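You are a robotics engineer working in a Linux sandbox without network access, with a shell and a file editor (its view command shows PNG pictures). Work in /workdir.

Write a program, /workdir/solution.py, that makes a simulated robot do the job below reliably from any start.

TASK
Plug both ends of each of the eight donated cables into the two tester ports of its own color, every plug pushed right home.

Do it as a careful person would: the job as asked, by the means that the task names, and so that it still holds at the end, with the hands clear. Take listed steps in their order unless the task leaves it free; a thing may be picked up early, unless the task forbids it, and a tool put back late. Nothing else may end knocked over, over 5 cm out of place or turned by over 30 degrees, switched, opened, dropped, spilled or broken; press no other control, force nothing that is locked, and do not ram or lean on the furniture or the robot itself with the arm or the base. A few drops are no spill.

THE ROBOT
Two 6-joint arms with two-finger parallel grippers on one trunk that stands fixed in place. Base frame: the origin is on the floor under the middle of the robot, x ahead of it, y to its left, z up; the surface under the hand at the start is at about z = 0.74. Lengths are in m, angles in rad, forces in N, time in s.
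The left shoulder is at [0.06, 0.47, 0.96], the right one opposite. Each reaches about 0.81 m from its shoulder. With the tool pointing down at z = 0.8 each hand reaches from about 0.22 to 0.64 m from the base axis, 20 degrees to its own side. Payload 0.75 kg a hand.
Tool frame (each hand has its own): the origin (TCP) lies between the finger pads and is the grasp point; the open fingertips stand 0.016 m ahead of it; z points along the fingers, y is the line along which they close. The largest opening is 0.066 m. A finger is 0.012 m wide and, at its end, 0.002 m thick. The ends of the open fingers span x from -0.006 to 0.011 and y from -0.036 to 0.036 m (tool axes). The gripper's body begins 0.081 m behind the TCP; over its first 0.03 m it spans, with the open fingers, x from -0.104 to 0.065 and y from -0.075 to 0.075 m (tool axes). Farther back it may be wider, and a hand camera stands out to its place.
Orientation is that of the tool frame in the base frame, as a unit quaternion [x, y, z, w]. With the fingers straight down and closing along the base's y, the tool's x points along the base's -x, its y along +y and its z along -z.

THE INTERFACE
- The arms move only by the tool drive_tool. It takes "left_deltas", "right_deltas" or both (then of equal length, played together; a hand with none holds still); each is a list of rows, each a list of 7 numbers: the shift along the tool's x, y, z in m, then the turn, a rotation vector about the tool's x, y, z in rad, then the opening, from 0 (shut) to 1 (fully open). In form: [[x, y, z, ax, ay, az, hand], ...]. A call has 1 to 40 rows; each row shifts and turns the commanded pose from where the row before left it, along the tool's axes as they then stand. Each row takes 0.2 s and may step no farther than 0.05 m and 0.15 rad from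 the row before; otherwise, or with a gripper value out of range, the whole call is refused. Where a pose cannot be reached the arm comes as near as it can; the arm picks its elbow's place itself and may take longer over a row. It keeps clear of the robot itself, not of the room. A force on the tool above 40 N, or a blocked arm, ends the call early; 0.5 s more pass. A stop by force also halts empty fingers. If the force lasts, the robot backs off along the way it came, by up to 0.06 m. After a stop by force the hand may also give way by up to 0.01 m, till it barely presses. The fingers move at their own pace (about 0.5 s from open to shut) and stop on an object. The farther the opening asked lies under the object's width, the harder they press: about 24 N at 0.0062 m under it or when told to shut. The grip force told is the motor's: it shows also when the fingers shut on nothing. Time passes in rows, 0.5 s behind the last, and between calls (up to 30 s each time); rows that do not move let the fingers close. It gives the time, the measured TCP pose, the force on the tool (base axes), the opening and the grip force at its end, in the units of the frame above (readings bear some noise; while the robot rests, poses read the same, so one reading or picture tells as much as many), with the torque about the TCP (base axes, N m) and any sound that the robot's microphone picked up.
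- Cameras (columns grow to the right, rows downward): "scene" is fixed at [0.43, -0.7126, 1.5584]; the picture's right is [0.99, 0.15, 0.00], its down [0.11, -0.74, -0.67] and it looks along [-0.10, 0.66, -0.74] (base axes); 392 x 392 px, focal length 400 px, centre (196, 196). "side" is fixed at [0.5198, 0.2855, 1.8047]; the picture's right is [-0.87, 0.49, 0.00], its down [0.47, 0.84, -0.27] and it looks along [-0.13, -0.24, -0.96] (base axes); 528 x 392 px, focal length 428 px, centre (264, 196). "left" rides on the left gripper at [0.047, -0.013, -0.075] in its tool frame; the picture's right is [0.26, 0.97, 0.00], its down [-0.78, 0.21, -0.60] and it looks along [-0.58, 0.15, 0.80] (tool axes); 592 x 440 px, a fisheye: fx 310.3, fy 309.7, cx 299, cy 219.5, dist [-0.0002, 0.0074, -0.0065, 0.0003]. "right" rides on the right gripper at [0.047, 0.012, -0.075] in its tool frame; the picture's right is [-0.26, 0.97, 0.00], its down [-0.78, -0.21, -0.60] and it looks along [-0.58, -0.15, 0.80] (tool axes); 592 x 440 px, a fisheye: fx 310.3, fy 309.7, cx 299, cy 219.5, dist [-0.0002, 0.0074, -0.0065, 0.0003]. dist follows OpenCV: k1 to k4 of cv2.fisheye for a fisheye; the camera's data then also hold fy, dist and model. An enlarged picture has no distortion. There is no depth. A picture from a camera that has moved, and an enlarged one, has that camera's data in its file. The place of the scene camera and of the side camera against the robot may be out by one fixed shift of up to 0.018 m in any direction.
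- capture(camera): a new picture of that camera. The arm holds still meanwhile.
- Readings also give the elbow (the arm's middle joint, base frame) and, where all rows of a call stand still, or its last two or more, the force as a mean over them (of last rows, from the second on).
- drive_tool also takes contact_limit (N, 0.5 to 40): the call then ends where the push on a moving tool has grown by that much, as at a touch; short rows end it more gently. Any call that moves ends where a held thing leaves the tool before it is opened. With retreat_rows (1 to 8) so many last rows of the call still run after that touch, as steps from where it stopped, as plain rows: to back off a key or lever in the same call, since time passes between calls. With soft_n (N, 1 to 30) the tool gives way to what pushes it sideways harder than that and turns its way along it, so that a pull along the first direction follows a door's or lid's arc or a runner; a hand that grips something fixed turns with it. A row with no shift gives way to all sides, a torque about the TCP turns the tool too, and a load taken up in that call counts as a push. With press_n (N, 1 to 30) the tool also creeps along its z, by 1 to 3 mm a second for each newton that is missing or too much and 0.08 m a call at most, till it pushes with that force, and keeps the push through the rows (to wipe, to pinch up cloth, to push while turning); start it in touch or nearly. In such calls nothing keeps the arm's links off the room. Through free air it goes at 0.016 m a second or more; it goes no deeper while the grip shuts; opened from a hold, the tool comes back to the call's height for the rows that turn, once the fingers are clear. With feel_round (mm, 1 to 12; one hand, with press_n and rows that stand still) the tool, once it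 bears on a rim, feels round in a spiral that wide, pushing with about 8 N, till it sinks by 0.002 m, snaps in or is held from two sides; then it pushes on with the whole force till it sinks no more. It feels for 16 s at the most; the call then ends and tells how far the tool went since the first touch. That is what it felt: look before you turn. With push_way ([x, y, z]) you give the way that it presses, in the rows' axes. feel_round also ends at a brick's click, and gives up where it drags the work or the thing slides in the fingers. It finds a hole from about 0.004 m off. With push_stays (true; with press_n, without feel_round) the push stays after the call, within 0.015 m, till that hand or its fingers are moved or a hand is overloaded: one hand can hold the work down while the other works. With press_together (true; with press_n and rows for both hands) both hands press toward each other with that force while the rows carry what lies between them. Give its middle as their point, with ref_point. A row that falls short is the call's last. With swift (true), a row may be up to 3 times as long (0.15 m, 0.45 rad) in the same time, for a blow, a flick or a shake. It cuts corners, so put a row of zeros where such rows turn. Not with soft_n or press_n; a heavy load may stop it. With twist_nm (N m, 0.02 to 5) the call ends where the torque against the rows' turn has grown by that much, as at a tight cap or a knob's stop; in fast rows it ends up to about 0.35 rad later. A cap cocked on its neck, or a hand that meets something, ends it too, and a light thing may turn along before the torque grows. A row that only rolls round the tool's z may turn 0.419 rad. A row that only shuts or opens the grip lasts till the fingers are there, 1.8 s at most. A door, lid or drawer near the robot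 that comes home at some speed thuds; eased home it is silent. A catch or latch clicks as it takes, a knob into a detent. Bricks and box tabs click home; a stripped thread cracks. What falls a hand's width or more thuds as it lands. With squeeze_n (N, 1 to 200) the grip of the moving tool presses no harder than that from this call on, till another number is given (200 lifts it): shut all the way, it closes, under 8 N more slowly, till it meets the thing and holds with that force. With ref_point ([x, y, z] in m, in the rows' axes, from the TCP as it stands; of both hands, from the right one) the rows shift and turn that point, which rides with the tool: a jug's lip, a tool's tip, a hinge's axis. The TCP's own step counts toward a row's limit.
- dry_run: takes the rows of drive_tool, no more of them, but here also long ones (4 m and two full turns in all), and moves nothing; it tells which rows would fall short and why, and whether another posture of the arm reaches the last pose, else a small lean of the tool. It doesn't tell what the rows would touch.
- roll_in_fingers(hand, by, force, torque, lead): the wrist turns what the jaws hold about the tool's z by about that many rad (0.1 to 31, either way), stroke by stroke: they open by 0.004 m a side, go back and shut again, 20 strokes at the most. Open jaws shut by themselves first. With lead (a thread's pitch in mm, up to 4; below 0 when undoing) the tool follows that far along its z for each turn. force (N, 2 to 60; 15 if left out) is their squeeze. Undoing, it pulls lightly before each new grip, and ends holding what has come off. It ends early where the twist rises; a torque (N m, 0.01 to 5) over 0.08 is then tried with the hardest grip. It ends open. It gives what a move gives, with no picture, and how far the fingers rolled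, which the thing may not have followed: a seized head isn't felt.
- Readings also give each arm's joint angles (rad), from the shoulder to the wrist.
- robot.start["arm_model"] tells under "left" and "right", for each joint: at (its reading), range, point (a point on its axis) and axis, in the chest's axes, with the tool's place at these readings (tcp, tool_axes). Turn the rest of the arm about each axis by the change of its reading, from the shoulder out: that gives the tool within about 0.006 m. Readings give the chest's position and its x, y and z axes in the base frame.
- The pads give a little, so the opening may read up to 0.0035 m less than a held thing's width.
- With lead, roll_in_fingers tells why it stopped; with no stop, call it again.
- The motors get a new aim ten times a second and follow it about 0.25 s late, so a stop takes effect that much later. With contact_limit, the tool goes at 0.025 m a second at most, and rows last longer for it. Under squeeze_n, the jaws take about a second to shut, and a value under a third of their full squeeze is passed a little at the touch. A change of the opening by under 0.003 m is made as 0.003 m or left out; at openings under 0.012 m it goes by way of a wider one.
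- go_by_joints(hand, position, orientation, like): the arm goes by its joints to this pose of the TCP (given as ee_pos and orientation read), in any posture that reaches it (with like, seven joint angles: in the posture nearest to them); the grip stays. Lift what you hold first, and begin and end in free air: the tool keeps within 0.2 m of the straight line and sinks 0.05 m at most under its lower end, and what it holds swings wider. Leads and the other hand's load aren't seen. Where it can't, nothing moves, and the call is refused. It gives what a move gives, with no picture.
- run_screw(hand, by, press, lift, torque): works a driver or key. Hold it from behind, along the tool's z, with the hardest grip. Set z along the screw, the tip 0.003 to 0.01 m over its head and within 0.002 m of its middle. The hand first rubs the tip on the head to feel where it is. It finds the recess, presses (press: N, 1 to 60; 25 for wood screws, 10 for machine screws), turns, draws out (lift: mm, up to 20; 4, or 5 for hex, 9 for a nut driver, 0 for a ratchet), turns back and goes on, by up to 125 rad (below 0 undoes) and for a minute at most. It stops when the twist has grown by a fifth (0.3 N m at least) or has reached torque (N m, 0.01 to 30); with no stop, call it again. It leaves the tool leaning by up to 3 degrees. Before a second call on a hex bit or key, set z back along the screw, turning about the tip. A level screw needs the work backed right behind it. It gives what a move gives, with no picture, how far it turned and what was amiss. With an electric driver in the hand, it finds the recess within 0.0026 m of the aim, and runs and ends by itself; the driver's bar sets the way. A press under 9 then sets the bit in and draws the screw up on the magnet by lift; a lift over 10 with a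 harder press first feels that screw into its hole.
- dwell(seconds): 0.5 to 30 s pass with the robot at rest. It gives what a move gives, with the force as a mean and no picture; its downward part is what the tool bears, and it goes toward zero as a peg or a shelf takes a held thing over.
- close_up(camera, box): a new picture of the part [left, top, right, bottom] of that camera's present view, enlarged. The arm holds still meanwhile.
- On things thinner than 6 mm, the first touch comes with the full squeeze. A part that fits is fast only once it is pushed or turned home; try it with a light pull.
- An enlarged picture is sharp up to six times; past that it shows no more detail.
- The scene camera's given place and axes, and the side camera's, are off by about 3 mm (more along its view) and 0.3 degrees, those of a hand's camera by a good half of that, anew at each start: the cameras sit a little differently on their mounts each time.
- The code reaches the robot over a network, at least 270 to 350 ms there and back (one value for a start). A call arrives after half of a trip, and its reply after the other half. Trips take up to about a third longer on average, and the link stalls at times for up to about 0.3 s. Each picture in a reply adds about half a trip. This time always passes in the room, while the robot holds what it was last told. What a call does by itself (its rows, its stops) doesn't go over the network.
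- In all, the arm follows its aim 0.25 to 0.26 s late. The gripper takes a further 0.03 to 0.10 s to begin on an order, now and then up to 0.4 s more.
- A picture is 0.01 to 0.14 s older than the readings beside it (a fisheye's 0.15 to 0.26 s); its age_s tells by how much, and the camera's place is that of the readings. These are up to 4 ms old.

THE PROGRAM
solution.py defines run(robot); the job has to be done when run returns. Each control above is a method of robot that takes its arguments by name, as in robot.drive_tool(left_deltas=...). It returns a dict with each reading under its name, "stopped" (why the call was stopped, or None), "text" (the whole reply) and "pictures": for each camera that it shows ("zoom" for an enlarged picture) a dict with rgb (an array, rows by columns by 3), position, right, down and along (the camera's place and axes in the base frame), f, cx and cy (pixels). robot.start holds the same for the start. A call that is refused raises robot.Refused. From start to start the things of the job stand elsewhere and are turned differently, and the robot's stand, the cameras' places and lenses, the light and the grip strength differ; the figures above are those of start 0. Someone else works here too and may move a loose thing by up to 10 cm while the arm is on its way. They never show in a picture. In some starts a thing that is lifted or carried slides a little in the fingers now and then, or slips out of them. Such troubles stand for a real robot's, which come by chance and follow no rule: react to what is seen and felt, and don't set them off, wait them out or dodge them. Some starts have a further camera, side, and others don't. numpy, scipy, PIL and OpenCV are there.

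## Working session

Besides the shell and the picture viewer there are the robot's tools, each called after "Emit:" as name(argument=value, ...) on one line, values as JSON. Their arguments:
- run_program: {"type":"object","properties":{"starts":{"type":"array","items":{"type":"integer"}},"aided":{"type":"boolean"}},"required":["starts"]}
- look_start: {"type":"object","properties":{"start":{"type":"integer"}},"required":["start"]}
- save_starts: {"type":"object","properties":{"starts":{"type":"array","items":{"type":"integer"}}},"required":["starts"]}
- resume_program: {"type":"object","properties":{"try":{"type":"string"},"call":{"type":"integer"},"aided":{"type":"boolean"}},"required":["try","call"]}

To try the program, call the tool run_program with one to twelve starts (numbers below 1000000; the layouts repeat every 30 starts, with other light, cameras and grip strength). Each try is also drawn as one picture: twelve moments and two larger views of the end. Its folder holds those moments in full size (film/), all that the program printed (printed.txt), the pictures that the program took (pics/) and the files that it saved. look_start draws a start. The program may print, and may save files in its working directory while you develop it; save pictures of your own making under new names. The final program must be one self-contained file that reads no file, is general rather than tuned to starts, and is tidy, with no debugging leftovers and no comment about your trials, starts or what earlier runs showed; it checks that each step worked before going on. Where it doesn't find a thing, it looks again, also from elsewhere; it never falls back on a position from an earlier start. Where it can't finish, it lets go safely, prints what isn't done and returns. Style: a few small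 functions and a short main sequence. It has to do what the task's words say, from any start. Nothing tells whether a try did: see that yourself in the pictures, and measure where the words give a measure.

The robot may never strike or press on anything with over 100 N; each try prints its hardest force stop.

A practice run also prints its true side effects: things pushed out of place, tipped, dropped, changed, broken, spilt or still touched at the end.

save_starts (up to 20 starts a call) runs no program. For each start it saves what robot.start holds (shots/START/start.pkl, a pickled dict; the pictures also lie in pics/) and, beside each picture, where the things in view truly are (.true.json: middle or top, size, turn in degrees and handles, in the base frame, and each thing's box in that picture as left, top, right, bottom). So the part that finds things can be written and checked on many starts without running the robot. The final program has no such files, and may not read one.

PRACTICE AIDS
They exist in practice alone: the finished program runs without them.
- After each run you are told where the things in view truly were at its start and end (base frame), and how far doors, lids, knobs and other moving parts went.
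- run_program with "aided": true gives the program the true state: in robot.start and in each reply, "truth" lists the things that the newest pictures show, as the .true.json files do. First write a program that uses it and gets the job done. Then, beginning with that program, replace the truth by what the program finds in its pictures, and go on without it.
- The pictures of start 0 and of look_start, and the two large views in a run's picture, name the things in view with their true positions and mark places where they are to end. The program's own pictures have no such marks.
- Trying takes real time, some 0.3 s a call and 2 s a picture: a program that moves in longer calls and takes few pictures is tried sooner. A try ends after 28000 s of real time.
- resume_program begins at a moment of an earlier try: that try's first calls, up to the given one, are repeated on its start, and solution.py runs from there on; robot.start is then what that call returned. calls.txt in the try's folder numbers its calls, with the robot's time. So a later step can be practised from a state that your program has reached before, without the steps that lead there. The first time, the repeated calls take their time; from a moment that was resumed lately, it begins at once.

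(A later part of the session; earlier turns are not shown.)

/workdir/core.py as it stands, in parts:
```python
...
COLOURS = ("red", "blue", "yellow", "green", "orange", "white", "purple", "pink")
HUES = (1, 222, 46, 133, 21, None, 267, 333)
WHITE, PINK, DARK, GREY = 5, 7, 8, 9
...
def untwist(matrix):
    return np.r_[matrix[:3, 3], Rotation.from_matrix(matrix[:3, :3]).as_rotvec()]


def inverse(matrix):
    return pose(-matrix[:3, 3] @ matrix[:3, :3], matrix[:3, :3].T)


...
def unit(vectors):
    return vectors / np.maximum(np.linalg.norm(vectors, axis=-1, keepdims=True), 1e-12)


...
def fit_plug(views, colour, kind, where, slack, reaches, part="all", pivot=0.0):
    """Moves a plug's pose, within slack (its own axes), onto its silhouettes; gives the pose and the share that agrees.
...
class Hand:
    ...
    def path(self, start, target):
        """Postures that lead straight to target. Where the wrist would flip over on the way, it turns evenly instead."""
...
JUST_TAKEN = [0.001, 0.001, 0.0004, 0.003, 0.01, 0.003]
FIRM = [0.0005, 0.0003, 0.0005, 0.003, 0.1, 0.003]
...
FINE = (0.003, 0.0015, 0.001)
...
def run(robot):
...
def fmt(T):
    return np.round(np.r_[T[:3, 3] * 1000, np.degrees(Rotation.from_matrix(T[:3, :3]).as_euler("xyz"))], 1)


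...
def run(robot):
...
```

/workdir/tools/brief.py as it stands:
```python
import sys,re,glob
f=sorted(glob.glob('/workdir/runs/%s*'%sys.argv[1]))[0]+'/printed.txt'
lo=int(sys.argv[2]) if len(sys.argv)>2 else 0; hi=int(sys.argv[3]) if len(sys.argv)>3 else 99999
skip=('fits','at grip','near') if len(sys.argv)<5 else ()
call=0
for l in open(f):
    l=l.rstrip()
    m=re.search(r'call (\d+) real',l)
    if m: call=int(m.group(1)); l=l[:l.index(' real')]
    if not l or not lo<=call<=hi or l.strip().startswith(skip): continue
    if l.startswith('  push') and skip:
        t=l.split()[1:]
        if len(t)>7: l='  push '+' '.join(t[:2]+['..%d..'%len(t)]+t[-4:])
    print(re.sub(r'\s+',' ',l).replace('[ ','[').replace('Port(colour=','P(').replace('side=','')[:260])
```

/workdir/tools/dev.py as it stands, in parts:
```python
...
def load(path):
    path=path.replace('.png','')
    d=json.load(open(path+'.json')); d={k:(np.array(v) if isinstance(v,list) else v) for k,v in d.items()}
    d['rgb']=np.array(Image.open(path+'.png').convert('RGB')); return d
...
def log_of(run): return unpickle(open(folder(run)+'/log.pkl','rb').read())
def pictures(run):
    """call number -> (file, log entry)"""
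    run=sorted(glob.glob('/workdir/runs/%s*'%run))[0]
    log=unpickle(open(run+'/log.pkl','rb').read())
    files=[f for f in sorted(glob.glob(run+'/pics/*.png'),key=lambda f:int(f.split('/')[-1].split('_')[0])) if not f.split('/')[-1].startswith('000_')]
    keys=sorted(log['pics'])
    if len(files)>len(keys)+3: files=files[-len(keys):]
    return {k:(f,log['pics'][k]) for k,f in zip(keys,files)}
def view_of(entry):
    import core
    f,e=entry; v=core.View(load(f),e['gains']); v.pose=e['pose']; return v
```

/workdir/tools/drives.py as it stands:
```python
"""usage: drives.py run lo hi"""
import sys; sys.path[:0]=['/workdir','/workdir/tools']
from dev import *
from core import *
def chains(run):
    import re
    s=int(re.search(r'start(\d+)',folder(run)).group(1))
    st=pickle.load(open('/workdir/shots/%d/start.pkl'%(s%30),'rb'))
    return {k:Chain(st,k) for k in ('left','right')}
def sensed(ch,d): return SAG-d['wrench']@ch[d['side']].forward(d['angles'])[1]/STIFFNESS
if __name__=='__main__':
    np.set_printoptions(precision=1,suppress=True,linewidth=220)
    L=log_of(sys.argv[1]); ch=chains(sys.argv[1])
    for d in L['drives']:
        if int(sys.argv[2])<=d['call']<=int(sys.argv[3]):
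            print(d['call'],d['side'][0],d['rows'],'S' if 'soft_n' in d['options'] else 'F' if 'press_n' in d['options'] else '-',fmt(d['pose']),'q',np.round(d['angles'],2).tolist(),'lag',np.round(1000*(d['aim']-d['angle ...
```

View /workdir/v/a.png

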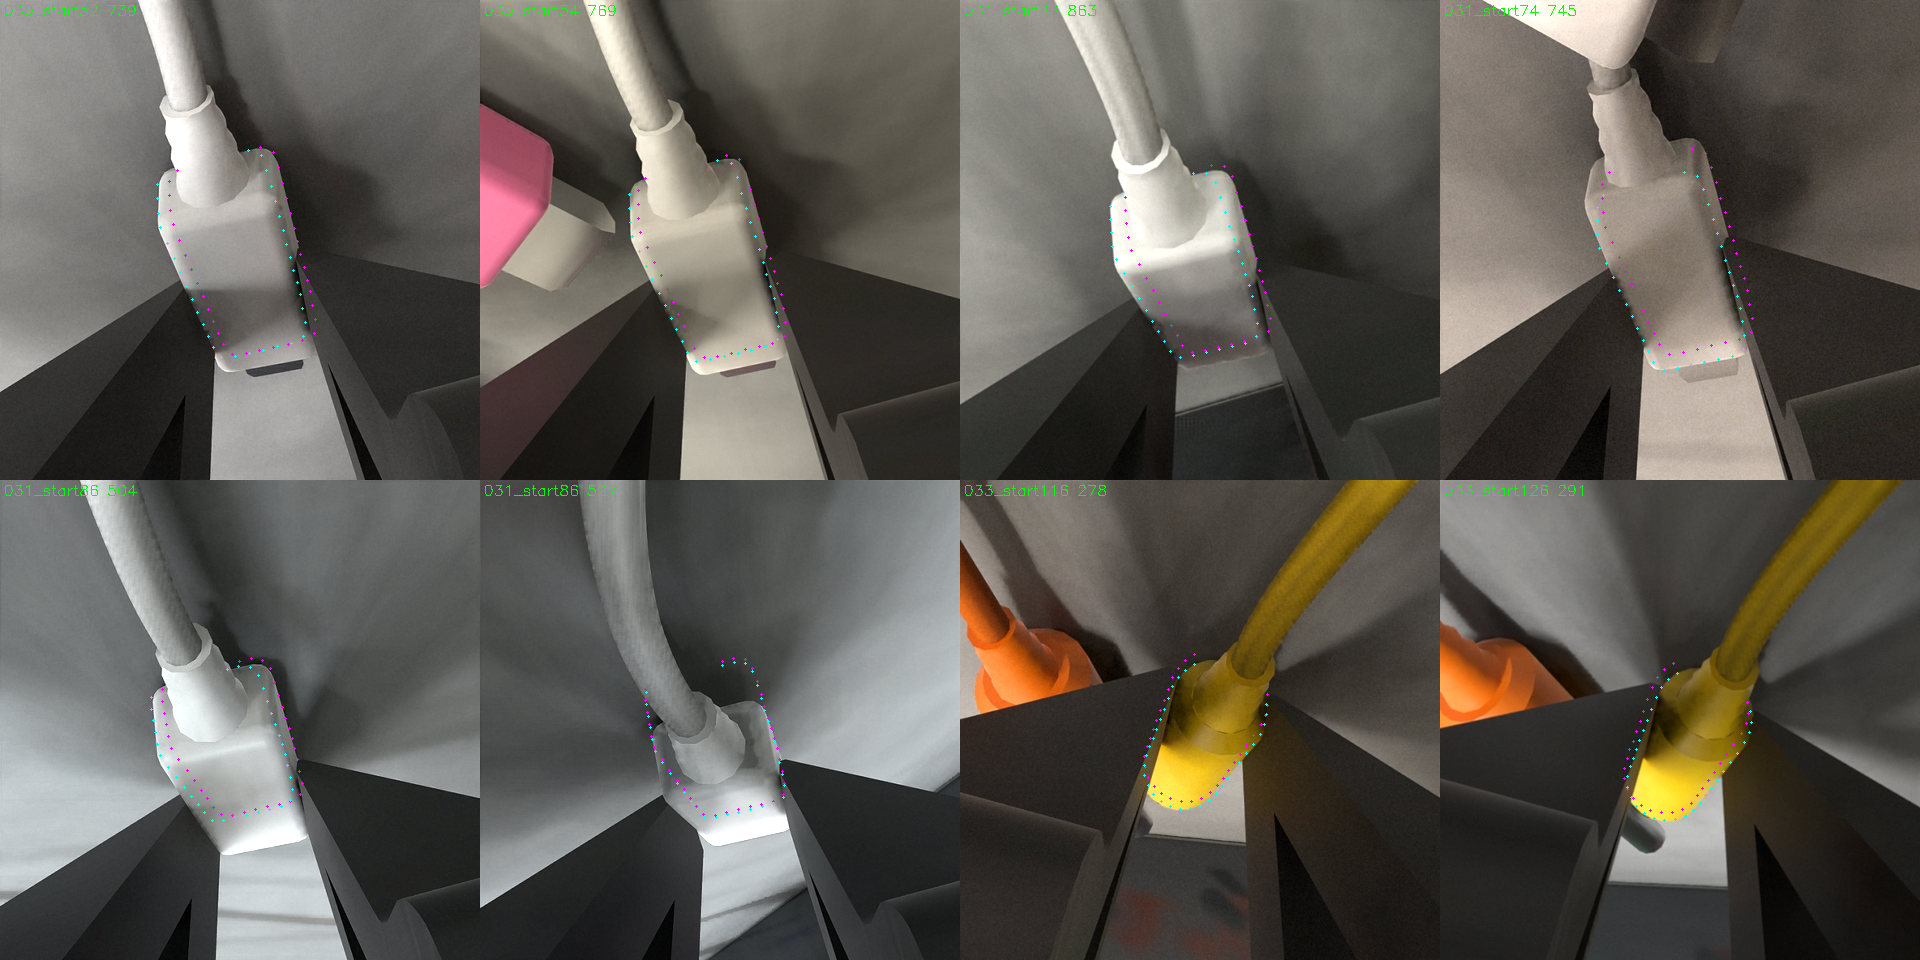

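```bash
cd /workdir && cat > /tmp/t27.py <<'EOF'
import sys; sys.path[:0]=['/workdir','/workdir/tools']
from dev import *
from core import *
import core
from multiprocessing import Pool
np.set_printoptions(precision=2,suppress=True,linewidth=200)
old_signal=core.colour_signal
def make(k):
    def sig(rgb, colour):
        if colour == WHITE:
            return 2 * rgb.min(-1) - rgb.max(-1)
        pure = cv2.cvtColor(np.float32([[[HUES[colour], 1, 1]]]), cv2.COLOR_HSV2RGB)[0, 0]
        axis = unit(pure - pure.mean())
        chroma = rgb - rgb.mean(-1, keepdims=True)
        along = chroma @ axis
        tol=np.interp(rgb.max(-1),(0.7,0.9),(0.15,k))
        return along - 2 * np.maximum(abs(chroma @ np.cross(axis, unit(np.ones(3)))) - tol * along, 0)
    return sig
def work(run):
    name=run.split('/')[-1]; P=pictures(name); L=log_of(name); D=L['drives']; out=[]
    for k,(f,e) in P.items():
        if len(e.get('draw',[]))!=2: continue
        d=[x for x in D if x['call']<k and x['side']==e['side']][-1]
        nxt=[x for x in D if x['call']>k and x['side']==e['side']]
        plug=d['plug'] or (nxt[0]['plug'] if nxt else None)
        if plug is None or plug.colour==WHITE: continue
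        (kind,where,_),(_,expected,_)=e['draw']
        just=d['plug'] is None
        zoom=view_of((f,e)); row=[]
        for kk in (0.15,0.3,0.45):
            core.colour_signal=make(kk)
            w,s=fit_plug([zoom],plug.colour,kind,expected,JUST_TAKEN if just else FIRM,FINE,'ends')
            row.append(np.r_[s,fmt(inverse(expected)@w)[[0,1,2,4]]])
        out.append((name,k,plug.colour,just,np.array(row),zoom.gains.min()))
    return out
if __name__=='__main__':
    with Pool(2) as p: R=sum(p.map(work,sorted(glob.glob('/workdir/runs/03[2-3]*'))),[])
    print('clip',np.percentile([r[5] for r in R],[0,50,100]))
    for c in (0,1,2,3,4,6,7):
        A=np.array([r[4] for r in R if r[2]==c])
        print(COLOURS[c],len(A),'mean',A[:,:,0].mean(0),'5%',np.percentile(A[:,:,0],5,axis=0),'n<.25',(A[:,:,0]<0.25).sum(0),'maxdiff',abs(A[:,1:,1:]-A[:,:1,1:]).max(0).ravel())
    for r in R:
        if r[4][0,0]<0.25 and r[2]==2: print(r[:4],r[4].ravel())
EOF
OMP_NUM_THREADS=1 python3 /tmp/t27.py
```

```text
clip [0.89 0.96 1.  ]
red 97 mean [0.38 0.38 0.38] 5% [0.35 0.35 0.35] n<.25 [0 0 0] maxdiff [0. 0. 0. 0. 0. 0. 0. 0.]
blue 96 mean [0.4 0.4 0.4] 5% [0.35 0.35 0.35] n<.25 [0 0 0] maxdiff [0. 0. 0. 0. 0. 0. 0. 0.]
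yellow 105 mean [0.3 0.3 0.3] 5% [0.2 0.2 0.2] n<.25 [15 15 15] maxdiff [0.  0.  0.  0.1 0.  0.  0.  0.1]
green 96 mean [0.51 0.51 0.51] 5% [0.39 0.39 0.39] n<.25 [0 0 0] maxdiff [0. 0. 0. 0. 0. 0. 0. 0.]
orange 92 mean [0.36 0.36 0.36] 5% [0.29 0.29 0.29] n<.25 [1 1 1] maxdiff [0. 0. 0. 0. 0. 0. 0. 0.]
purple 96 mean [0.27 0.27 0.27] 5% [0.24 0.24 0.24] n<.25 [8 8 8] maxdiff [0. 0. 0. 0. 0. 0. 0. 0.]
pink 98 mean [0.34 0.34 0.34] 5% [0.25 0.25 0.25] n<.25 [0 0 0] maxdiff [0. 0. 0. 0. 0. 0. 0. 0.]
('032_start61', 288, 2, True) [ 0.23 -0.    0.6   0.4  -0.4   0.23 -0.    0.6   0.4  -0.4   0.23 -0.    0.6   0.4  -0.4 ]
('032_start71', 314, 2, False) [ 0.24  0.2  -0.5   0.1  -1.1   0.24  0.2  -0.5   0.1  -1.1   0.24  0.2  -0.5   0.1  -1.1 ]
('032_start96', 313, 2, True) [ 0.18  0.2   0.5   0.4  -0.2   0.18  0.2   0.5   0.4  -0.2   0.18  0.2   0.5   0.4  -0.2 ]
('033_start116', 278, 2, True) [ 0.19  0.9   0.2   0.9  -0.2   0.19  0.9   0.2   0.9  -0.2   0.19  0.9   0.2   0.9  -0.2 ]
('033_start116', 281, 2, False) [ 0.23 -0.   -0.1   0.   -1.2   0.23 -0.   -0.1   0.   -1.2   0.23 -0.   -0.1   0.   -1.2 ]
('033_start116', 315, 2, False) [ 0.17 -0.5   0.3  -0.1  -2.8   0.17 -0.5   0.3  -0.1  -2.8   0.17 -0.5   0.3  -0.1  -2.8 ]
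('033_start126', 291, 2, True) [ 0.21  0.8   0.8   0.7  -0.3   0.21  0.8   0.8   0.7  -0.3   0.21  0.8   0.8   0.7  -0.3 ]
('033_start126', 294, 2, False) [ 0.24  0.2  -0.2   0.1  -0.2   0.24  0.2  -0.2   0.1  -0.2   0.24  0.2  -0.2   0.1  -0.2 ]
('033_start126', 320, 2, False) [ 0.21 -0.1  -0.3  -0.   -1.1   0.21 -0.1  -0.3  -0.   -1.1   0.21 -0.1  -0.3  -0.   -1.1 ]
('033_start126', 345, 2, False) [ 0.19 -0.3   0.1  -0.   -0.    0.19 -0.3   0.1  -0.   -0.    0.19 -0.3   0.1  -0.   -0.  ]
('033_start126', 401, 2, True) [ 0.24 -0.2   0.9   0.3   0.1   0.24 -0.2   0.9   0.3   0.1   0.24 -0.2   0.9   0.3   0.1 ]
('033_start146', 276, 2, True) [ 0.16  0.8  -0.1   0.7  -0.5   0.16  0.8  -0.1   0.7  -0.5   0.16  0.8  -0.1   0.7  -0.5 ]
('033_start146', 279, 2, False) [ 0.22 -0.1   0.5   0.    0.9   0.22 -0.1   0.5   0.    0.9   0.22 -0.1   0.5   0.    0.9 ]
('033_start96', 312, 2, True) [ 0.18  0.3   0.3   0.4  -0.3   0.18  0.3   0.3   0.4  -0.3   0.18  0.3   0.3   0.4  -0.3 ]
('033_start96', 315, 2, False) [ 0.24 -0.2  -0.1  -0.6  -0.2   0.24 -0.2  -0.1  -0.6  -0.2   0.24 -0.2  -0.1  -0.6  -0.2 ]
```

```bash
cd /workdir && cat > /tmp/t25b.py <<'EOF'
import sys; sys.path[:0]=['/workdir','/workdir/tools']
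from dev import *
from core import *
np.set_printoptions(precision=1,suppress=True,linewidth=200)
R=pickle.load(open('/tmp/meas.pkl','rb'))
for name,k,f,e,c,kind,just,exp,C in R:
    old=max(range(len(C)),key=lambda i:C[i][1]+0.02*(i==0))
    new=max(range(len(C)),key=lambda i:C[i][1]-np.linalg.norm(untwist(inverse(exp)@C[i][0])*(8,8,8,0.5,0.5,0.5)))
    a,b=(fmt(inverse(exp)@C[i][0])[[0,2,4]] for i in (old,new))
    if old!=new and abs(a-b).max()>0.7 or C[new][1]<0.2: print(name,k,COLOURS[c],'just' if just else 'firm',a,'%.2f/%.2f'%C[old][1:],b,'%.2f/%.2f'%C[new][1:])
EOF
python3 /tmp/t25b.py; python3 tools/drives.py 033_start96 785 796 | cut -c1-250;  python3 tools/drives.py 033_start104 606 622 | cut -c1-250; python3 tools/brief.py 033_start104 590 1000 | cut -c1-170
```

```text
030_start52 459 green just [3.6 0.4 0. ] 0.39/0.57 [ 4.6 -0.  -0.4] 0.41/0.56
030_start52 742 white firm [-2.8  4.3  5.4] 0.27/0.34 [-1.2  2.   2.9] 0.26/0.35
030_start56 272 yellow just [-0.7 -1.1 12.4] 0.23/0.42 [ 0.4  0.7 -0.4] 0.17/0.31
031_start66 863 white just [-9.1  6.6 16.6] 0.27/0.43 [-3.9  3.7  4.4] 0.19/0.41
031_start66 866 white firm [  7.9  -1.9 -25.3] 0.24/0.36 [ 4.2  2.3 -4.5] 0.22/0.42
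031_start74 745 white just [-5.3  5.6 -9.7] 0.33/0.33 [-5.9  6.3 -7.6] 0.33/0.34
031_start74 1006 white just [ 7.1 -3.1 -0.2] 0.25/0.38 [ 4.4 -0.7  3.4] 0.25/0.38
031_start86 507 white firm [-2.7  6.3 17.2] 0.30/0.39 [-0.3  2.9 13.2] 0.28/0.38
032_start70 635 purple just [-0.1  0.2 -0.1] 0.24/0.26 [-0.6  0.8  0.9] 0.26/0.27
032_start71 265 yellow just [ 2.9  1.  -0.1] 0.28/0.28 [2.1 1.7 0.8] 0.28/0.28
033_start116 278 yellow just [-1.6 -0.2 12.4] 0.24/0.51 [-0.5  1.5  0.3] 0.23/0.35
033_start116 315 yellow firm [-0.5 -0.1 -2.8] 0.17/0.42 [-1.   0.  -3.5] 0.18/0.42
033_start126 291 yellow just [-1.3 -0.8 13.5] 0.26/0.48 [0.1 1.1 0.1] 0.21/0.33
033_start126 320 yellow firm [-0.1 -0.  -1.1] 0.21/0.47 [-1.2 -0.1  0.7] 0.23/0.46
033_start126 345 yellow firm [-0.3 -0.  -0. ] 0.19/0.47 [-0.3 -0.  -0. ] 0.19/0.47
033_start146 276 yellow just [-1.1 -0.3 11.9] 0.21/0.42 [ 0.8  0.7 -0.5] 0.16/0.32
033_start69 723 white just [-0.7 -0.4 16.7] 0.48/0.78 [0.9 1.5 3.9] 0.47/0.49
033_start69 888 white just [ 9.7 -1.9 17.6] 0.33/0.53 [-0.9 -0.2  0.1] 0.21/0.40
786 r 35 - [-248.9 -236.7   37.2  179.8  -30.  -121.8] q [0.8, 0.45, 2.12, -0.14, 1.11, -0.14] lag [ 3 -3 11 -6  4  7] sensed [-1 -2  4  1  0  2] F [1. 1. 2.] w23.0 
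787 r 6 S [-250.8 -240.6   30.   179.7  -30.  -121.7] q [0.8, 0.47, 2.13, -0.14, 1.08, -0.14] lag [-1 -3 14 -6  0  9] sensed [-2 -2  4  1 -1  5] F [1. 1. 3.] w23.0 
788 r 7 S [-252.3 -240.1   31.7  179.8  -29.9 -121.7] q [0.8, 0.46, 2.14, -0.14, 1.08, -0.14] lag [-1 -4 13 -9  5 11] sensed [-3 -3  0 -3 -4  3] F [-1.  0.  2.] w23.0 
789 r 7 S [-251.6 -240.2   33.2 -179.7  -30.1 -121.8] q [0.81, 0.46, 2.13, -0.15, 1.09, -0.13] lag [-5 -4 15 -6  1  6] sensed [-5 -2  3 -3 -3  4] F [-0.  2.  3.] w23.0 
790 r 5 S [-255.7 -249.5   16.2 -179.9  -30.2 -122.2] q [0.79, 0.49, 2.17, -0.16, 1.02, -0.13] lag [ 0 -6 19 -5 -4  3] sensed [-3 -2  5 -1  0 -3] F [1. 2. 3.] w23.0 
791 r 3 - [-256.3 -250.4   15.6 -179.9  -30.1 -122.1] q [0.79, 0.49, 2.17, -0.16, 1.01, -0.13] lag [ 0 -6 13 -3  2  4] sensed [-4  3 12  1  8  0] F [4. 5. 4.] w12.9 
792 r 26 - [-257.4 -217.2   32.9 -179.7  -29.9 -102.1] q [0.96, 0.46, 2.12, -0.26, 1.07, -0.25] lag [0 0 0 0 0 0] sensed [  7  -8 -12  -5 -22  -5] F [-4. -6.  2.] w12.9 
793 r 2 - [-256.7 -216.8   32.6 -179.7  -29.8 -101.8] q [0.96, 0.46, 2.12, -0.26, 1.07, -0.25] lag [ 0 -7  1  2  2  3] sensed [ 7 -8 -5  0 -9 -8] F [-0. -3. -0.] w12.9 
794 r 18 - [-203.5 -232.9   16.7  179.5  -29.7 -179.2] q [0.47, 0.56, 2.0, 0.24, 1.08, 0.27] lag [-14   0  12  -1  -8  -3] sensed [ 0 -2  1 -1 -9 -2] F [-0.  0.  4.] w12.8 
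795 r 3 - [-204.3 -232.4   15.9  179.2  -30.  -179. ] q [0.47, 0.56, 2.0, 0.24, 1.08, 0.26] lag [-13  -3  12  -6  -9   3] sensed [ -4  -5  -5  -1 -13  -3] F [-3. -1.  3.] w21.9 
796 r 6 - [-193.4 -227.1   99.6  178.7  -30.1 -177.8] q [0.47, 0.38, 1.94, 0.22, 1.33, 0.31] lag [-12 -29   6  -9  -1  12] sensed [  1 -12  -3   3   9   4] F [-0. -0. -5.] w21.8 
607 r 7 - [-127.1   70.    83.2 -179.5   29.9 -172.1] q [1.16, 0.74, 1.35, -0.66, 0.87, 1.33] lag [ 4  1 11 -3 -6  6] sensed [-3  1  4  3  2  3] F [-0.  1.  3.] w50.0 
610 r 6 - [ -99.3   69.8   46.8 -179.5   15.  -174.4] q [1.05, 0.91, 1.07, -0.32, 1.03, 1.01] lag [ 2  6  6  0 -6  4] sensed [ 6  0  2  3 -5  1] F [ 0. -1.  3.] w20.8 
611 r 5 S [ -97.    72.5   40.   179.8   15.4 -174.4] q [1.04, 0.93, 1.06, -0.32, 1.01, 1.01] lag [ -5  11 -16   1   6  -6] sensed [  3 -10 -15  -7 -41  -5] F [ -7. -10.   2.] w20.8 
612 r 5 S [ -97.4   72.4   39.  -179.9   14.8 -174.6] q [1.04, 0.94, 1.05, -0.31, 1.03, 1.01] lag [-4  6 -8 -3 -1 -4] sensed [ 12 -10 -13  -2 -37  -3] F [ -6. -10.   2.] w20.8 
613 r 5 S [ -93.5   74.6   23.6 -180.    15.  -174.4] q [1.04, 0.98, 1.02, -0.32, 1.0, 1.01] lag [-6  6  1 -3 -9 -4] sensed [  9  -6 -11  -2 -38  -3] F [ -6. -10.   4.] w21.2 
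614 r 3 - [ -90.7   75.2   25.   179.8   15.4 -174.3] q [1.04, 0.98, 1.02, -0.32, 1.0, 1.01] lag [-4  6  5  0 -6 -1] sensed [-3  9  5  0 -8 -6] F [-3. -3.  7.] w13.6 
615 r 16 - [-114.1   65.9   71.6  174.8   20.6  174.6] q [1.09, 0.78, 1.25, -0.44, 0.91, 1.32] lag [0 0 0 0 0 0] sensed [ 16  -8  -6   3 -13  -2] F [-1. -5.  0.] w2.4 stopped in row 12 (right hand): the force on the t
616 r 2 - [-114.2   65.8   72.1  175.    20.4  174.8] q [1.09, 0.78, 1.25, -0.44, 0.92, 1.31] lag [ 0 -6  2 -3 -4  6] sensed [22 -9 -4  5 -7 -1] F [ 1. -4. -1.] w2.4 
617 r 10 - [-119.1   68.7   43.6  177.3   18.   177.6] q [1.09, 0.85, 1.2, -0.4, 0.93, 1.25] lag [47 22 34 22 13  7] sensed [63 25 37 42 53 -1] F [18. 11.  7.] w2.4 
618 r 6 - [-116.    70.    46.   177.1   18.4  177.8] q [1.09, 0.85, 1.2, -0.4, 0.93, 1.24] lag [ 2 -6  7  6  1  4] sensed [14  3 18 15 36  2] F [9. 9. 0.] w2.4 
619 r 7 - [-112.5   72.    29.9  176.4   18.9  177.7] q [1.08, 0.89, 1.19, -0.42, 0.89, 1.26] lag [ 3 12  7  0  1  5] sensed [24 11  9 15 -1  0] F [ 3. -2.  7.] w2.4 
620 r 3 - [-124.9   72.7   20.8  177.4   17.7  178.4] q [1.1, 0.9, 1.2, -0.4, 0.89, 1.26] lag [-13   1   0 -15  -6   7] sensed [-6  0  3  1  3  1] F [-1.  0.  2.] w18.4 
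621 r 6 - [-141.7   74.7   93.9  178.7   16.4  179.5] q [1.13, 0.77, 1.18, -0.35, 1.07, 1.2] lag [-15 -35   5 -12 -22   6] sensed [ -6 -18  -6  -6   2  -2] F [-0.  1. -5.] w17.6 
622 r 4 - [-108.3   48.1  136.2 -179.2   13.9 -179.3] q [1.04, 0.72, 1.11, -0.3, 1.21, 1.05] lag [-18 -30   1  -7 -16   0] sensed [  5 -15  -6  -2  -3  -4] F [-0. -1. -4.] w66.0 
purple t=960 call 599
 port 1 [0.4 0.5 0.2 -0. -0.7 -0.9] share 0.28
 port -1 [0.5 0.4 -0.2 -0. -1.6 -0.3] share 0.28
green t=962 call 602
 survey 2 gre(-68 -20 0) gre(-68 -64 0) ora(-93 30 0) ora(-86 75 7) whi(-52 -118 -22)
 clear orange
 inspect large jack [-93.4 74.3 7.4 0. 0. 5.5] share 0.88
 to [-215. 80. 0.] right tilt 14 skew 0
 width 13.6 of 14.7 along 1.0 gaps [4.5 12. ]
 SETBACK stopped in row 12 (right hand): the force on the tool passed its limit at 40 N (the readings are from after the stop); the commanded pose is now the measured one
 missed by 38 617
 recover the arm fell short
 missed by 13 621
green t=1000 call 621
 missed by 10 622
 port 1 [0. 0. 0. 0. 0. 0.] share 0.00
 port -1 [-2. -0.1 -0. -0. -0.1 0.2] share 0.00
 survey 2 gre(-68 -63 0) gre(-67 -20 0) ora(-92 30 0) ora(-131 172 45) whi(-52 -118 -22)
 clear orange
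 inspect large jack [-95.6 32. 7.4 -0. -0. -0.1] share 0.93
 to [-215. 30. 0.] right tilt 14 skew 0
 width 13.6 of 14.7 along 1.0 gaps [6.5 12. ]
green t=1030 call 640
 survey 2 gre(-68 -62 7) gre(-68 -20 0) ora(-211 27 -15) ora(-178 130 7) whi(-54 -117 -22)
 inspect video [-70. -19.3 5.9 -0. -0. 0. ] share 0.95
 insert P(3, 1) right effort 37 tilt 45 roll 0
 width 20.0 of 21.0 along -2.0 gaps [12. 12.]
 measure [0.2 -0.1 -0.2 -0. -0.1 -0. ] share 0.57
 measure [0.4 0.6 0.1 0. -4.6 -0. ] share 0.40
 push -0.2,0.3,-1.3@0/12 0.4,0.4,-1.3@0/14 ..19.. 5.1,1.1,-1.1@23/23 6.5,0.9,-0.3@25/19 9.3,0.8,0.5@25/28 SNAP
green t=1103 call 685
 survey 2 gre(-43 -71 -29) ora(-210 27 -15) ora(-178 130 7) whi(-46 -108 -45)
 missed by 11 690
 inspect video [-47.4 -69.8 5.9 -0. -0. -30.4] share 0.96
 insert P(3, -1) right effort 31 tilt 45 roll 0
 width 20.0 of 21.0 along -2.0 gaps [12. 12.]
 measure [0. 0.4 -0. -0.1 -0.2 0. ] share 0.48
 measure [-0.1 -0.2 -0. -0. -0.4 0. ] share 0.55
 missed by 9 703
 push 0.3,1.0,0.2@0/10 0.7,1.2,0.2@0/10 ..12.. 4.9,0.5,0.1@8/17 5.3,0.7,0.2@11/20 8.0,0.6,0.3@12/19 SNAP
green t=1165 call 723
 port 1 [0.8 0.1 -0.3 0. -0.9 -0.2] share 0.35
 port -1 [0.6 -0.2 0. -0. -0.2 0.5] share 0.32
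white t=1167 call 726
 survey 2 ora(-211 28 -15) whi(-89 -100 -59) whi(-53 -83 -52)
 unhook from green
 inspect USB-C [-91.9 -97.7 7. 9.7 -1.1 -58.8] share 0.87
 to [-215. -420. 0.] right tilt 0 skew 0
 width 12.8 of 14.0 along -2.0 gaps [12. 12.]
 high [-215. -420. 300. 0. 0. 0.] [0. 1. -4.] width 12.8
white t=1215 call 746
 survey 4 ora(-211 27 -15)
 inspect USB-C [-223.6 -399.2 5.1 0. 0. -24.6] share 0.90
 to [-135. -110. 0.] right tilt -10 skew 0
 width 13.2 of 14.0 along -2.0 gaps [12. 12.]
white t=1254 call 765
 survey 2 ora(-211 28 -15) whi(-150 -117 0) whi(-262 -185 -97)
 inspect USB-C [-153.5 -116.5 7. 0.5 8.6 1.1] share 0.88
 insert P(5, 1) right effort 27 tilt 25 roll 0
 width 12.8 of 14.0 along -2.0 gaps [12. 12.]
 measure [0.3 -0.1 0.2 -0. -0.5 0. ] share 0.38
 measure [1.6 1.1 0.8 -0. -0.5 -0.1] share 0.40
 push -0.1,1.1,-0.7@0/8 0.9,0.4,-0.2@0/9 ..16.. 1.2,0.6,-2.0@8/11w 1.1,0.7,-2.1@8/17w 0.9,0.8,-2.0@8/10w no
 measure [-1.4 -0.8 -1.1 -0. 0.3 0.1] share 0.38
 push -0.9,1.3,-0.9@0/10 0.2,1.6,-0.9@0/13 ..18.. 2.7,0.7,-1.6@10/24 2.7,0.7,-1.7@12/25 5.9,0.8,-1.5@14/20 SNAP
white t=1377 call 839
 survey 2 ora(-210 28 -15) whi(-213 -164 -135)
 inspect USB-C [-214.3 -162.7 7. 87.5 0.2 -137.2] share 0.87
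 to [-135. -160. 111.4] right tilt 0 skew 0
 width 9.6 of 14.0 along 0 gaps [12. 12.]
white t=1411 call 854
 survey 2 ora(-211 28 -15) whi(-133 -171 -105)
 inspect USB-C [-136.5 -169.5 8.6 -89.1 -0.2 -111.1] share 0.84
 insert P(5, -1) right effort 26 tilt 20 roll 0
 width 9.6 of 14.0 along -2.0 gaps [12. 12.]
 SETBACK the fingers don't hold the plug by its sides
white t=1445 call 869
 port 1 [-0. 0.3 -0.3 -0. -1.7 -0.9] share 0.30
 port -1 [-1.4 -0. -0. -0. 0. 0.1] share 0.00
 survey 2 ora(-210 28 -15) whi(-132 -166 -97)
 inspect USB-C [-133.7 -165.2 8.2 -87.9 -4.9 -97.8] share 0.82
 insert P(5, -1) right effort 26 tilt 20 roll 0
 width 9.6 of 14.0 along -2.0 gaps [12. 12.]
 SETBACK the fingers don't hold the plug by its sides
white t=1478 call 887
 port 1 [-0. 0.2 -0.1 -0. -1. -1.1] share 0.30
 port -1 [-1.4 0. -0. -0. -0. -0.1] share 0.00
 survey 2 ora(-210 28 -15) whi(-133 -170 -97)
 inspect USB-C [-134.5 -167.3 8.5 -88.1 -5.2 -96.8] share 0.82
 insert P(5, -1) right effort 26 tilt 20 roll 0
 width 9.6 of 14.0 along -2.0 gaps [12. 12.]
 SETBACK the fingers don't hold the plug by its sides
white t=1513 call 906
 port 1 [-0.2 0.3 0. -0. -0.6 -0.8] share 0.29
 port -1 [-1.5 0.1 -0. -0. -0.1 -0.2] share 0.00
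 survey 2 ora(-210 28 -15) whi(-129 -166 -89)
 inspect USB-C [-130.1 -164.1 8. -87.7 -7. -92.9] share 0.82
 insert P(5, -1) right effort 26 tilt 20 roll 0
 width 9.6 of 14.0 along -2.0 gaps [12. 12.]
 SETBACK the fingers don't hold the plug by its sides
orange t=1549 call 925
 survey 2 ora(-209 27 -15) ora(-178 130 7) whi(-136 -175 -89)
 inspect large jack [-212.6 28.4 7.4 -0. -0. -17.4] share 0.93
 insert P(4, -1) right effort 29 tilt 14 roll 12
 width 13.6 of 14.7 along -2.0 gaps [12. 12.]
 measure [0.6 -0.3 0.5 -0. 0. -0. ] share 0.29
 measure [-0.1 0.1 0.2 -0. 0.2 -0. ] share 0.29
 push 1.2,0.4,-0.2@0/5 2.1,0.7,-0.6@0/10 ..29.. 27.9,0.4,0.2@18/36 31.0,0.4,0.1@19/31 33.8,0.4,-0.1@17/31 no
orange t=1635 call 979
 port 1 [0. 0. 0. 0. 0. 0.] share 0.00
 port -1 [-0.9 0.5 -0. -0. -1.2 -0.8] share 0.29
 askew [-1.9 0.6 0.6 -0.1 1.8 -1.3] [28. -0.4 -0.8] share 0.28
 press width 5.2 tilt 25 [0.4 -0.2 0.4 0.3 0.1 -0.1]
 push 28.0,1.1,0.4@0/13 28.1,1.1,0.1@2/11 ..13.. 28.8,1.6,0.0@19/25 28.8,1.4,0.0@21/27 30.5,1.2,0.5@23/26 SNAP
```

```bash
cd /workdir && python3 tools/maps.py 033_start104 100-700 -150 350 4 0.9; python3 tools/brief.py 033_start104 100 380 | grep -v '^ measure\|^ width\|^ port' | cut -c1-170; python3 tools/brief.py 033_start104 1000 1200 | grep -A14 '^white' | cut -c1-170 | head -40
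```

```text
18
red t=213 call 128
blue t=214 call 131
 survey 2 blu(-193 308 0) blu(-211 362 -7) yel(-46 222 -15) yel(-67 181 -15) ora(-81 74 -7) ora(-92 30 -7)
 wait for yellow
yellow t=221 call 135
 survey 2 blu(-193 305 -7) yel(-67 181 -15) yel(-47 222 -15) gre(-68 -21 -7) gre(-69 -63 0) ora(-92 31 -7) ora(-81 75 -7)
 spread
 inspect small jack [-50.6 223.4 6.1 0. -0. -17.4] share 0.91
 to [-125. 220. 0.] left tilt 14 skew 0
yellow t=250 call 150
 survey 2 blu(-193 305 -7) yel(-89 174 7) yel(-119 228 7) gre(-70 -21 -7) gre(-69 -64 0) ora(-92 30 -7) ora(-81 75 0)
 inspect small jack [-92. 175.1 6.1 0. -0. 7.2] share 0.90
 insert P(2, -1) left effort 32 tilt 45 roll -12
 push -0.1,-0.4,-0.3@0/9 1.8,0.4,0.4@0/8 ..15.. 11.2,-0.2,0.3@8/16 12.3,-0.2,0.4@8/16 13.5,-0.4,0.3@9/16 SNAP
yellow t=320 call 196
 survey 2 blu(-193 305 -7) yel(-114 225 52) gre(-69 -21 -7) ora(-92 30 0) ora(-87 73 7)
 inspect small jack [-117.4 222.3 6.1 -0. -0. 53. ] share 0.91
 insert P(2, 1) left effort 29 tilt 45 roll 0
 push 0.5,0.7,-0.3@0/7 1.2,0.0,0.2@0/11 ..18.. 10.9,-0.3,-0.0@15/20 11.8,-0.3,0.1@16/22 13.4,-0.4,0.1@16/21 SNAP
yellow t=400 call 245
blue t=403 call 248
 survey 2 blu(-190 308 0) blu(-209 368 7)
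 inspect network [-193.6 308.7 6.9 -0. 0. -2.6] share 0.94
 insert P(1, -1) left effort 29 tilt 20 roll 0
 push 1.2,0.4,0.3@0/9 2.1,0.1,0.1@0/9 ..15.. 10.0,-0.1,-0.1@11/19 11.1,-0.1,-0.3@11/24 12.5,-0.3,-0.3@12/21 SNAP
blue t=467 call 288
 survey 2 blu(-192 352 97)
 inspect network [-191.4 346.2 6.9 -0. 0. 95.2] share 0.95
 insert P(1, 1) left effort 27 tilt 25 roll 0
 push 0.1,0.5,0.3@0/8 2.2,0.2,0.7@0/9 ..15.. 9.0,-0.3,0.4@10/25 9.1,-0.2,0.4@12/24 13.0,-0.3,0.6@14/18 SNAP
blue t=553 call 339
pink t=555 call 342
 survey 2 whi(-74 -107 -15) pur(-105 -317 7) pur(-106 -271 7) pin(-42 -215 0) pin(-36 -260 0)
 clear purple
 inspect barrel [-108.8 -270.7 6.4 0. -0. 9. ] share 0.91
 to [-215. -270. 0.] right tilt 7 skew 0
pink t=585 call 358
 survey 2 pur(-157 -320 29) pur(-209 -264 37) pin(-36 -260 0) pin(-42 -214 0)
 clear purple
 inspect barrel [-159.1 -321.1 6.4 0. -0. 27.1] share 0.92
 to [-215. -320. 0.] right tilt -10 skew 0
pink t=608 call 372
 survey 2 whi(-71 -108 -15) pur(-211 -318 0) pur(-209 -261 15) pin(-43 -215 0) pin(-35 -260 0)
 inspect barrel [-40.1 -259.6 6.4 0. -0. -1.6] share 0.91
 insert P(7, -1) right effort 26 tilt 14 roll 0
 push 0.5,0.4,-0.3@0/7 1.1,0.4,-0.5@0/8 ..13.. 8.8,0.2,-0.6@7/19 10.4,-0.1,-0.2@8/18 12.2,0.1,-0.1@7/19 no
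white t=1794 call 1080
 port 1 [0.2 0.3 0.2 -0. -0.5 -0.8] share 0.30
 port -1 [-1.1 -0. 0. 0. 0. 0. ] share 0.00
 survey 2 whi(-124 -172 -89)
 inspect USB-C [-124.5 -167. 6.7 11.2 -1. -88.7] share 0.78
 insert P(5, -1) right effort 26 tilt 20 roll 0
 width 12.8 of 14.0 along -2.0 gaps [12. 12.]
 measure [-0.4 0.4 -0.2 0. 0.2 -0. ] share 0.37
 measure [0. -0.5 0.1 -0. 0.6 0. ] share 0.37
 push -0.7,0.2,0.1@0/9 0.2,0.7,0.5@0/10 ..9.. 3.8,0.7,0.2@5/10 4.0,0.7,0.2@5/14 5.5,0.9,0.2@6/17 SNAP
white t=1853 call 1117
 port 1 [-0.2 0.3 0.5 -0. 0.7 -0.3] share 0.30
 port -1 [0.1 0.6 -0.6 -0. -2.1 -0.6] share 0.32
orange t=1855 call 1120
 port 1 [-0.3 0.5 0.3 -0. -0.7 -0.8] share 0.29
 port -1 [0.6 0.2 0.1 -0. -1. 0.1] share 0.28
red t=1858 call 1123
 port 1 [-0.2 0.7 -0.2 -0. -0.7 -1.4] share 0.29
 port -1 [0.2 0.4 -0.8 -0. -3.1 -0.4] share 0.35
blue t=1865 call 1127
 port 1 [0.5 0.3 -0.2 -0. -0.4 -1.3] share 0.33
 port -1 [0.4 -0.1 -0.4 -0. -1.4 0.8] share 0.28
yellow t=1869 call 1130
 port 1 [0.5 0.4 0. -0. -0.9 -0.9] share 0.24
 port -1 [-0.4 0.2 -0. -0. -1.3 -0.2] share 0.27
--
white t=1887 call 1143
 port 1 [-0.2 0.3 0.5 -0. 0.7 -0.4] share 0.30
 port -1 [0.1 0.6 -0.5 -0. -2.1 -0.6] share 0.32
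orange t=1891 call 1146
 port 1 [-0. 0.4 0.3 -0. -0.6 -0.9] share 0.29
 port -1 [0.8 0.2 0.1 -0. -1.1 0.2] share 0.28
cpu 71
```

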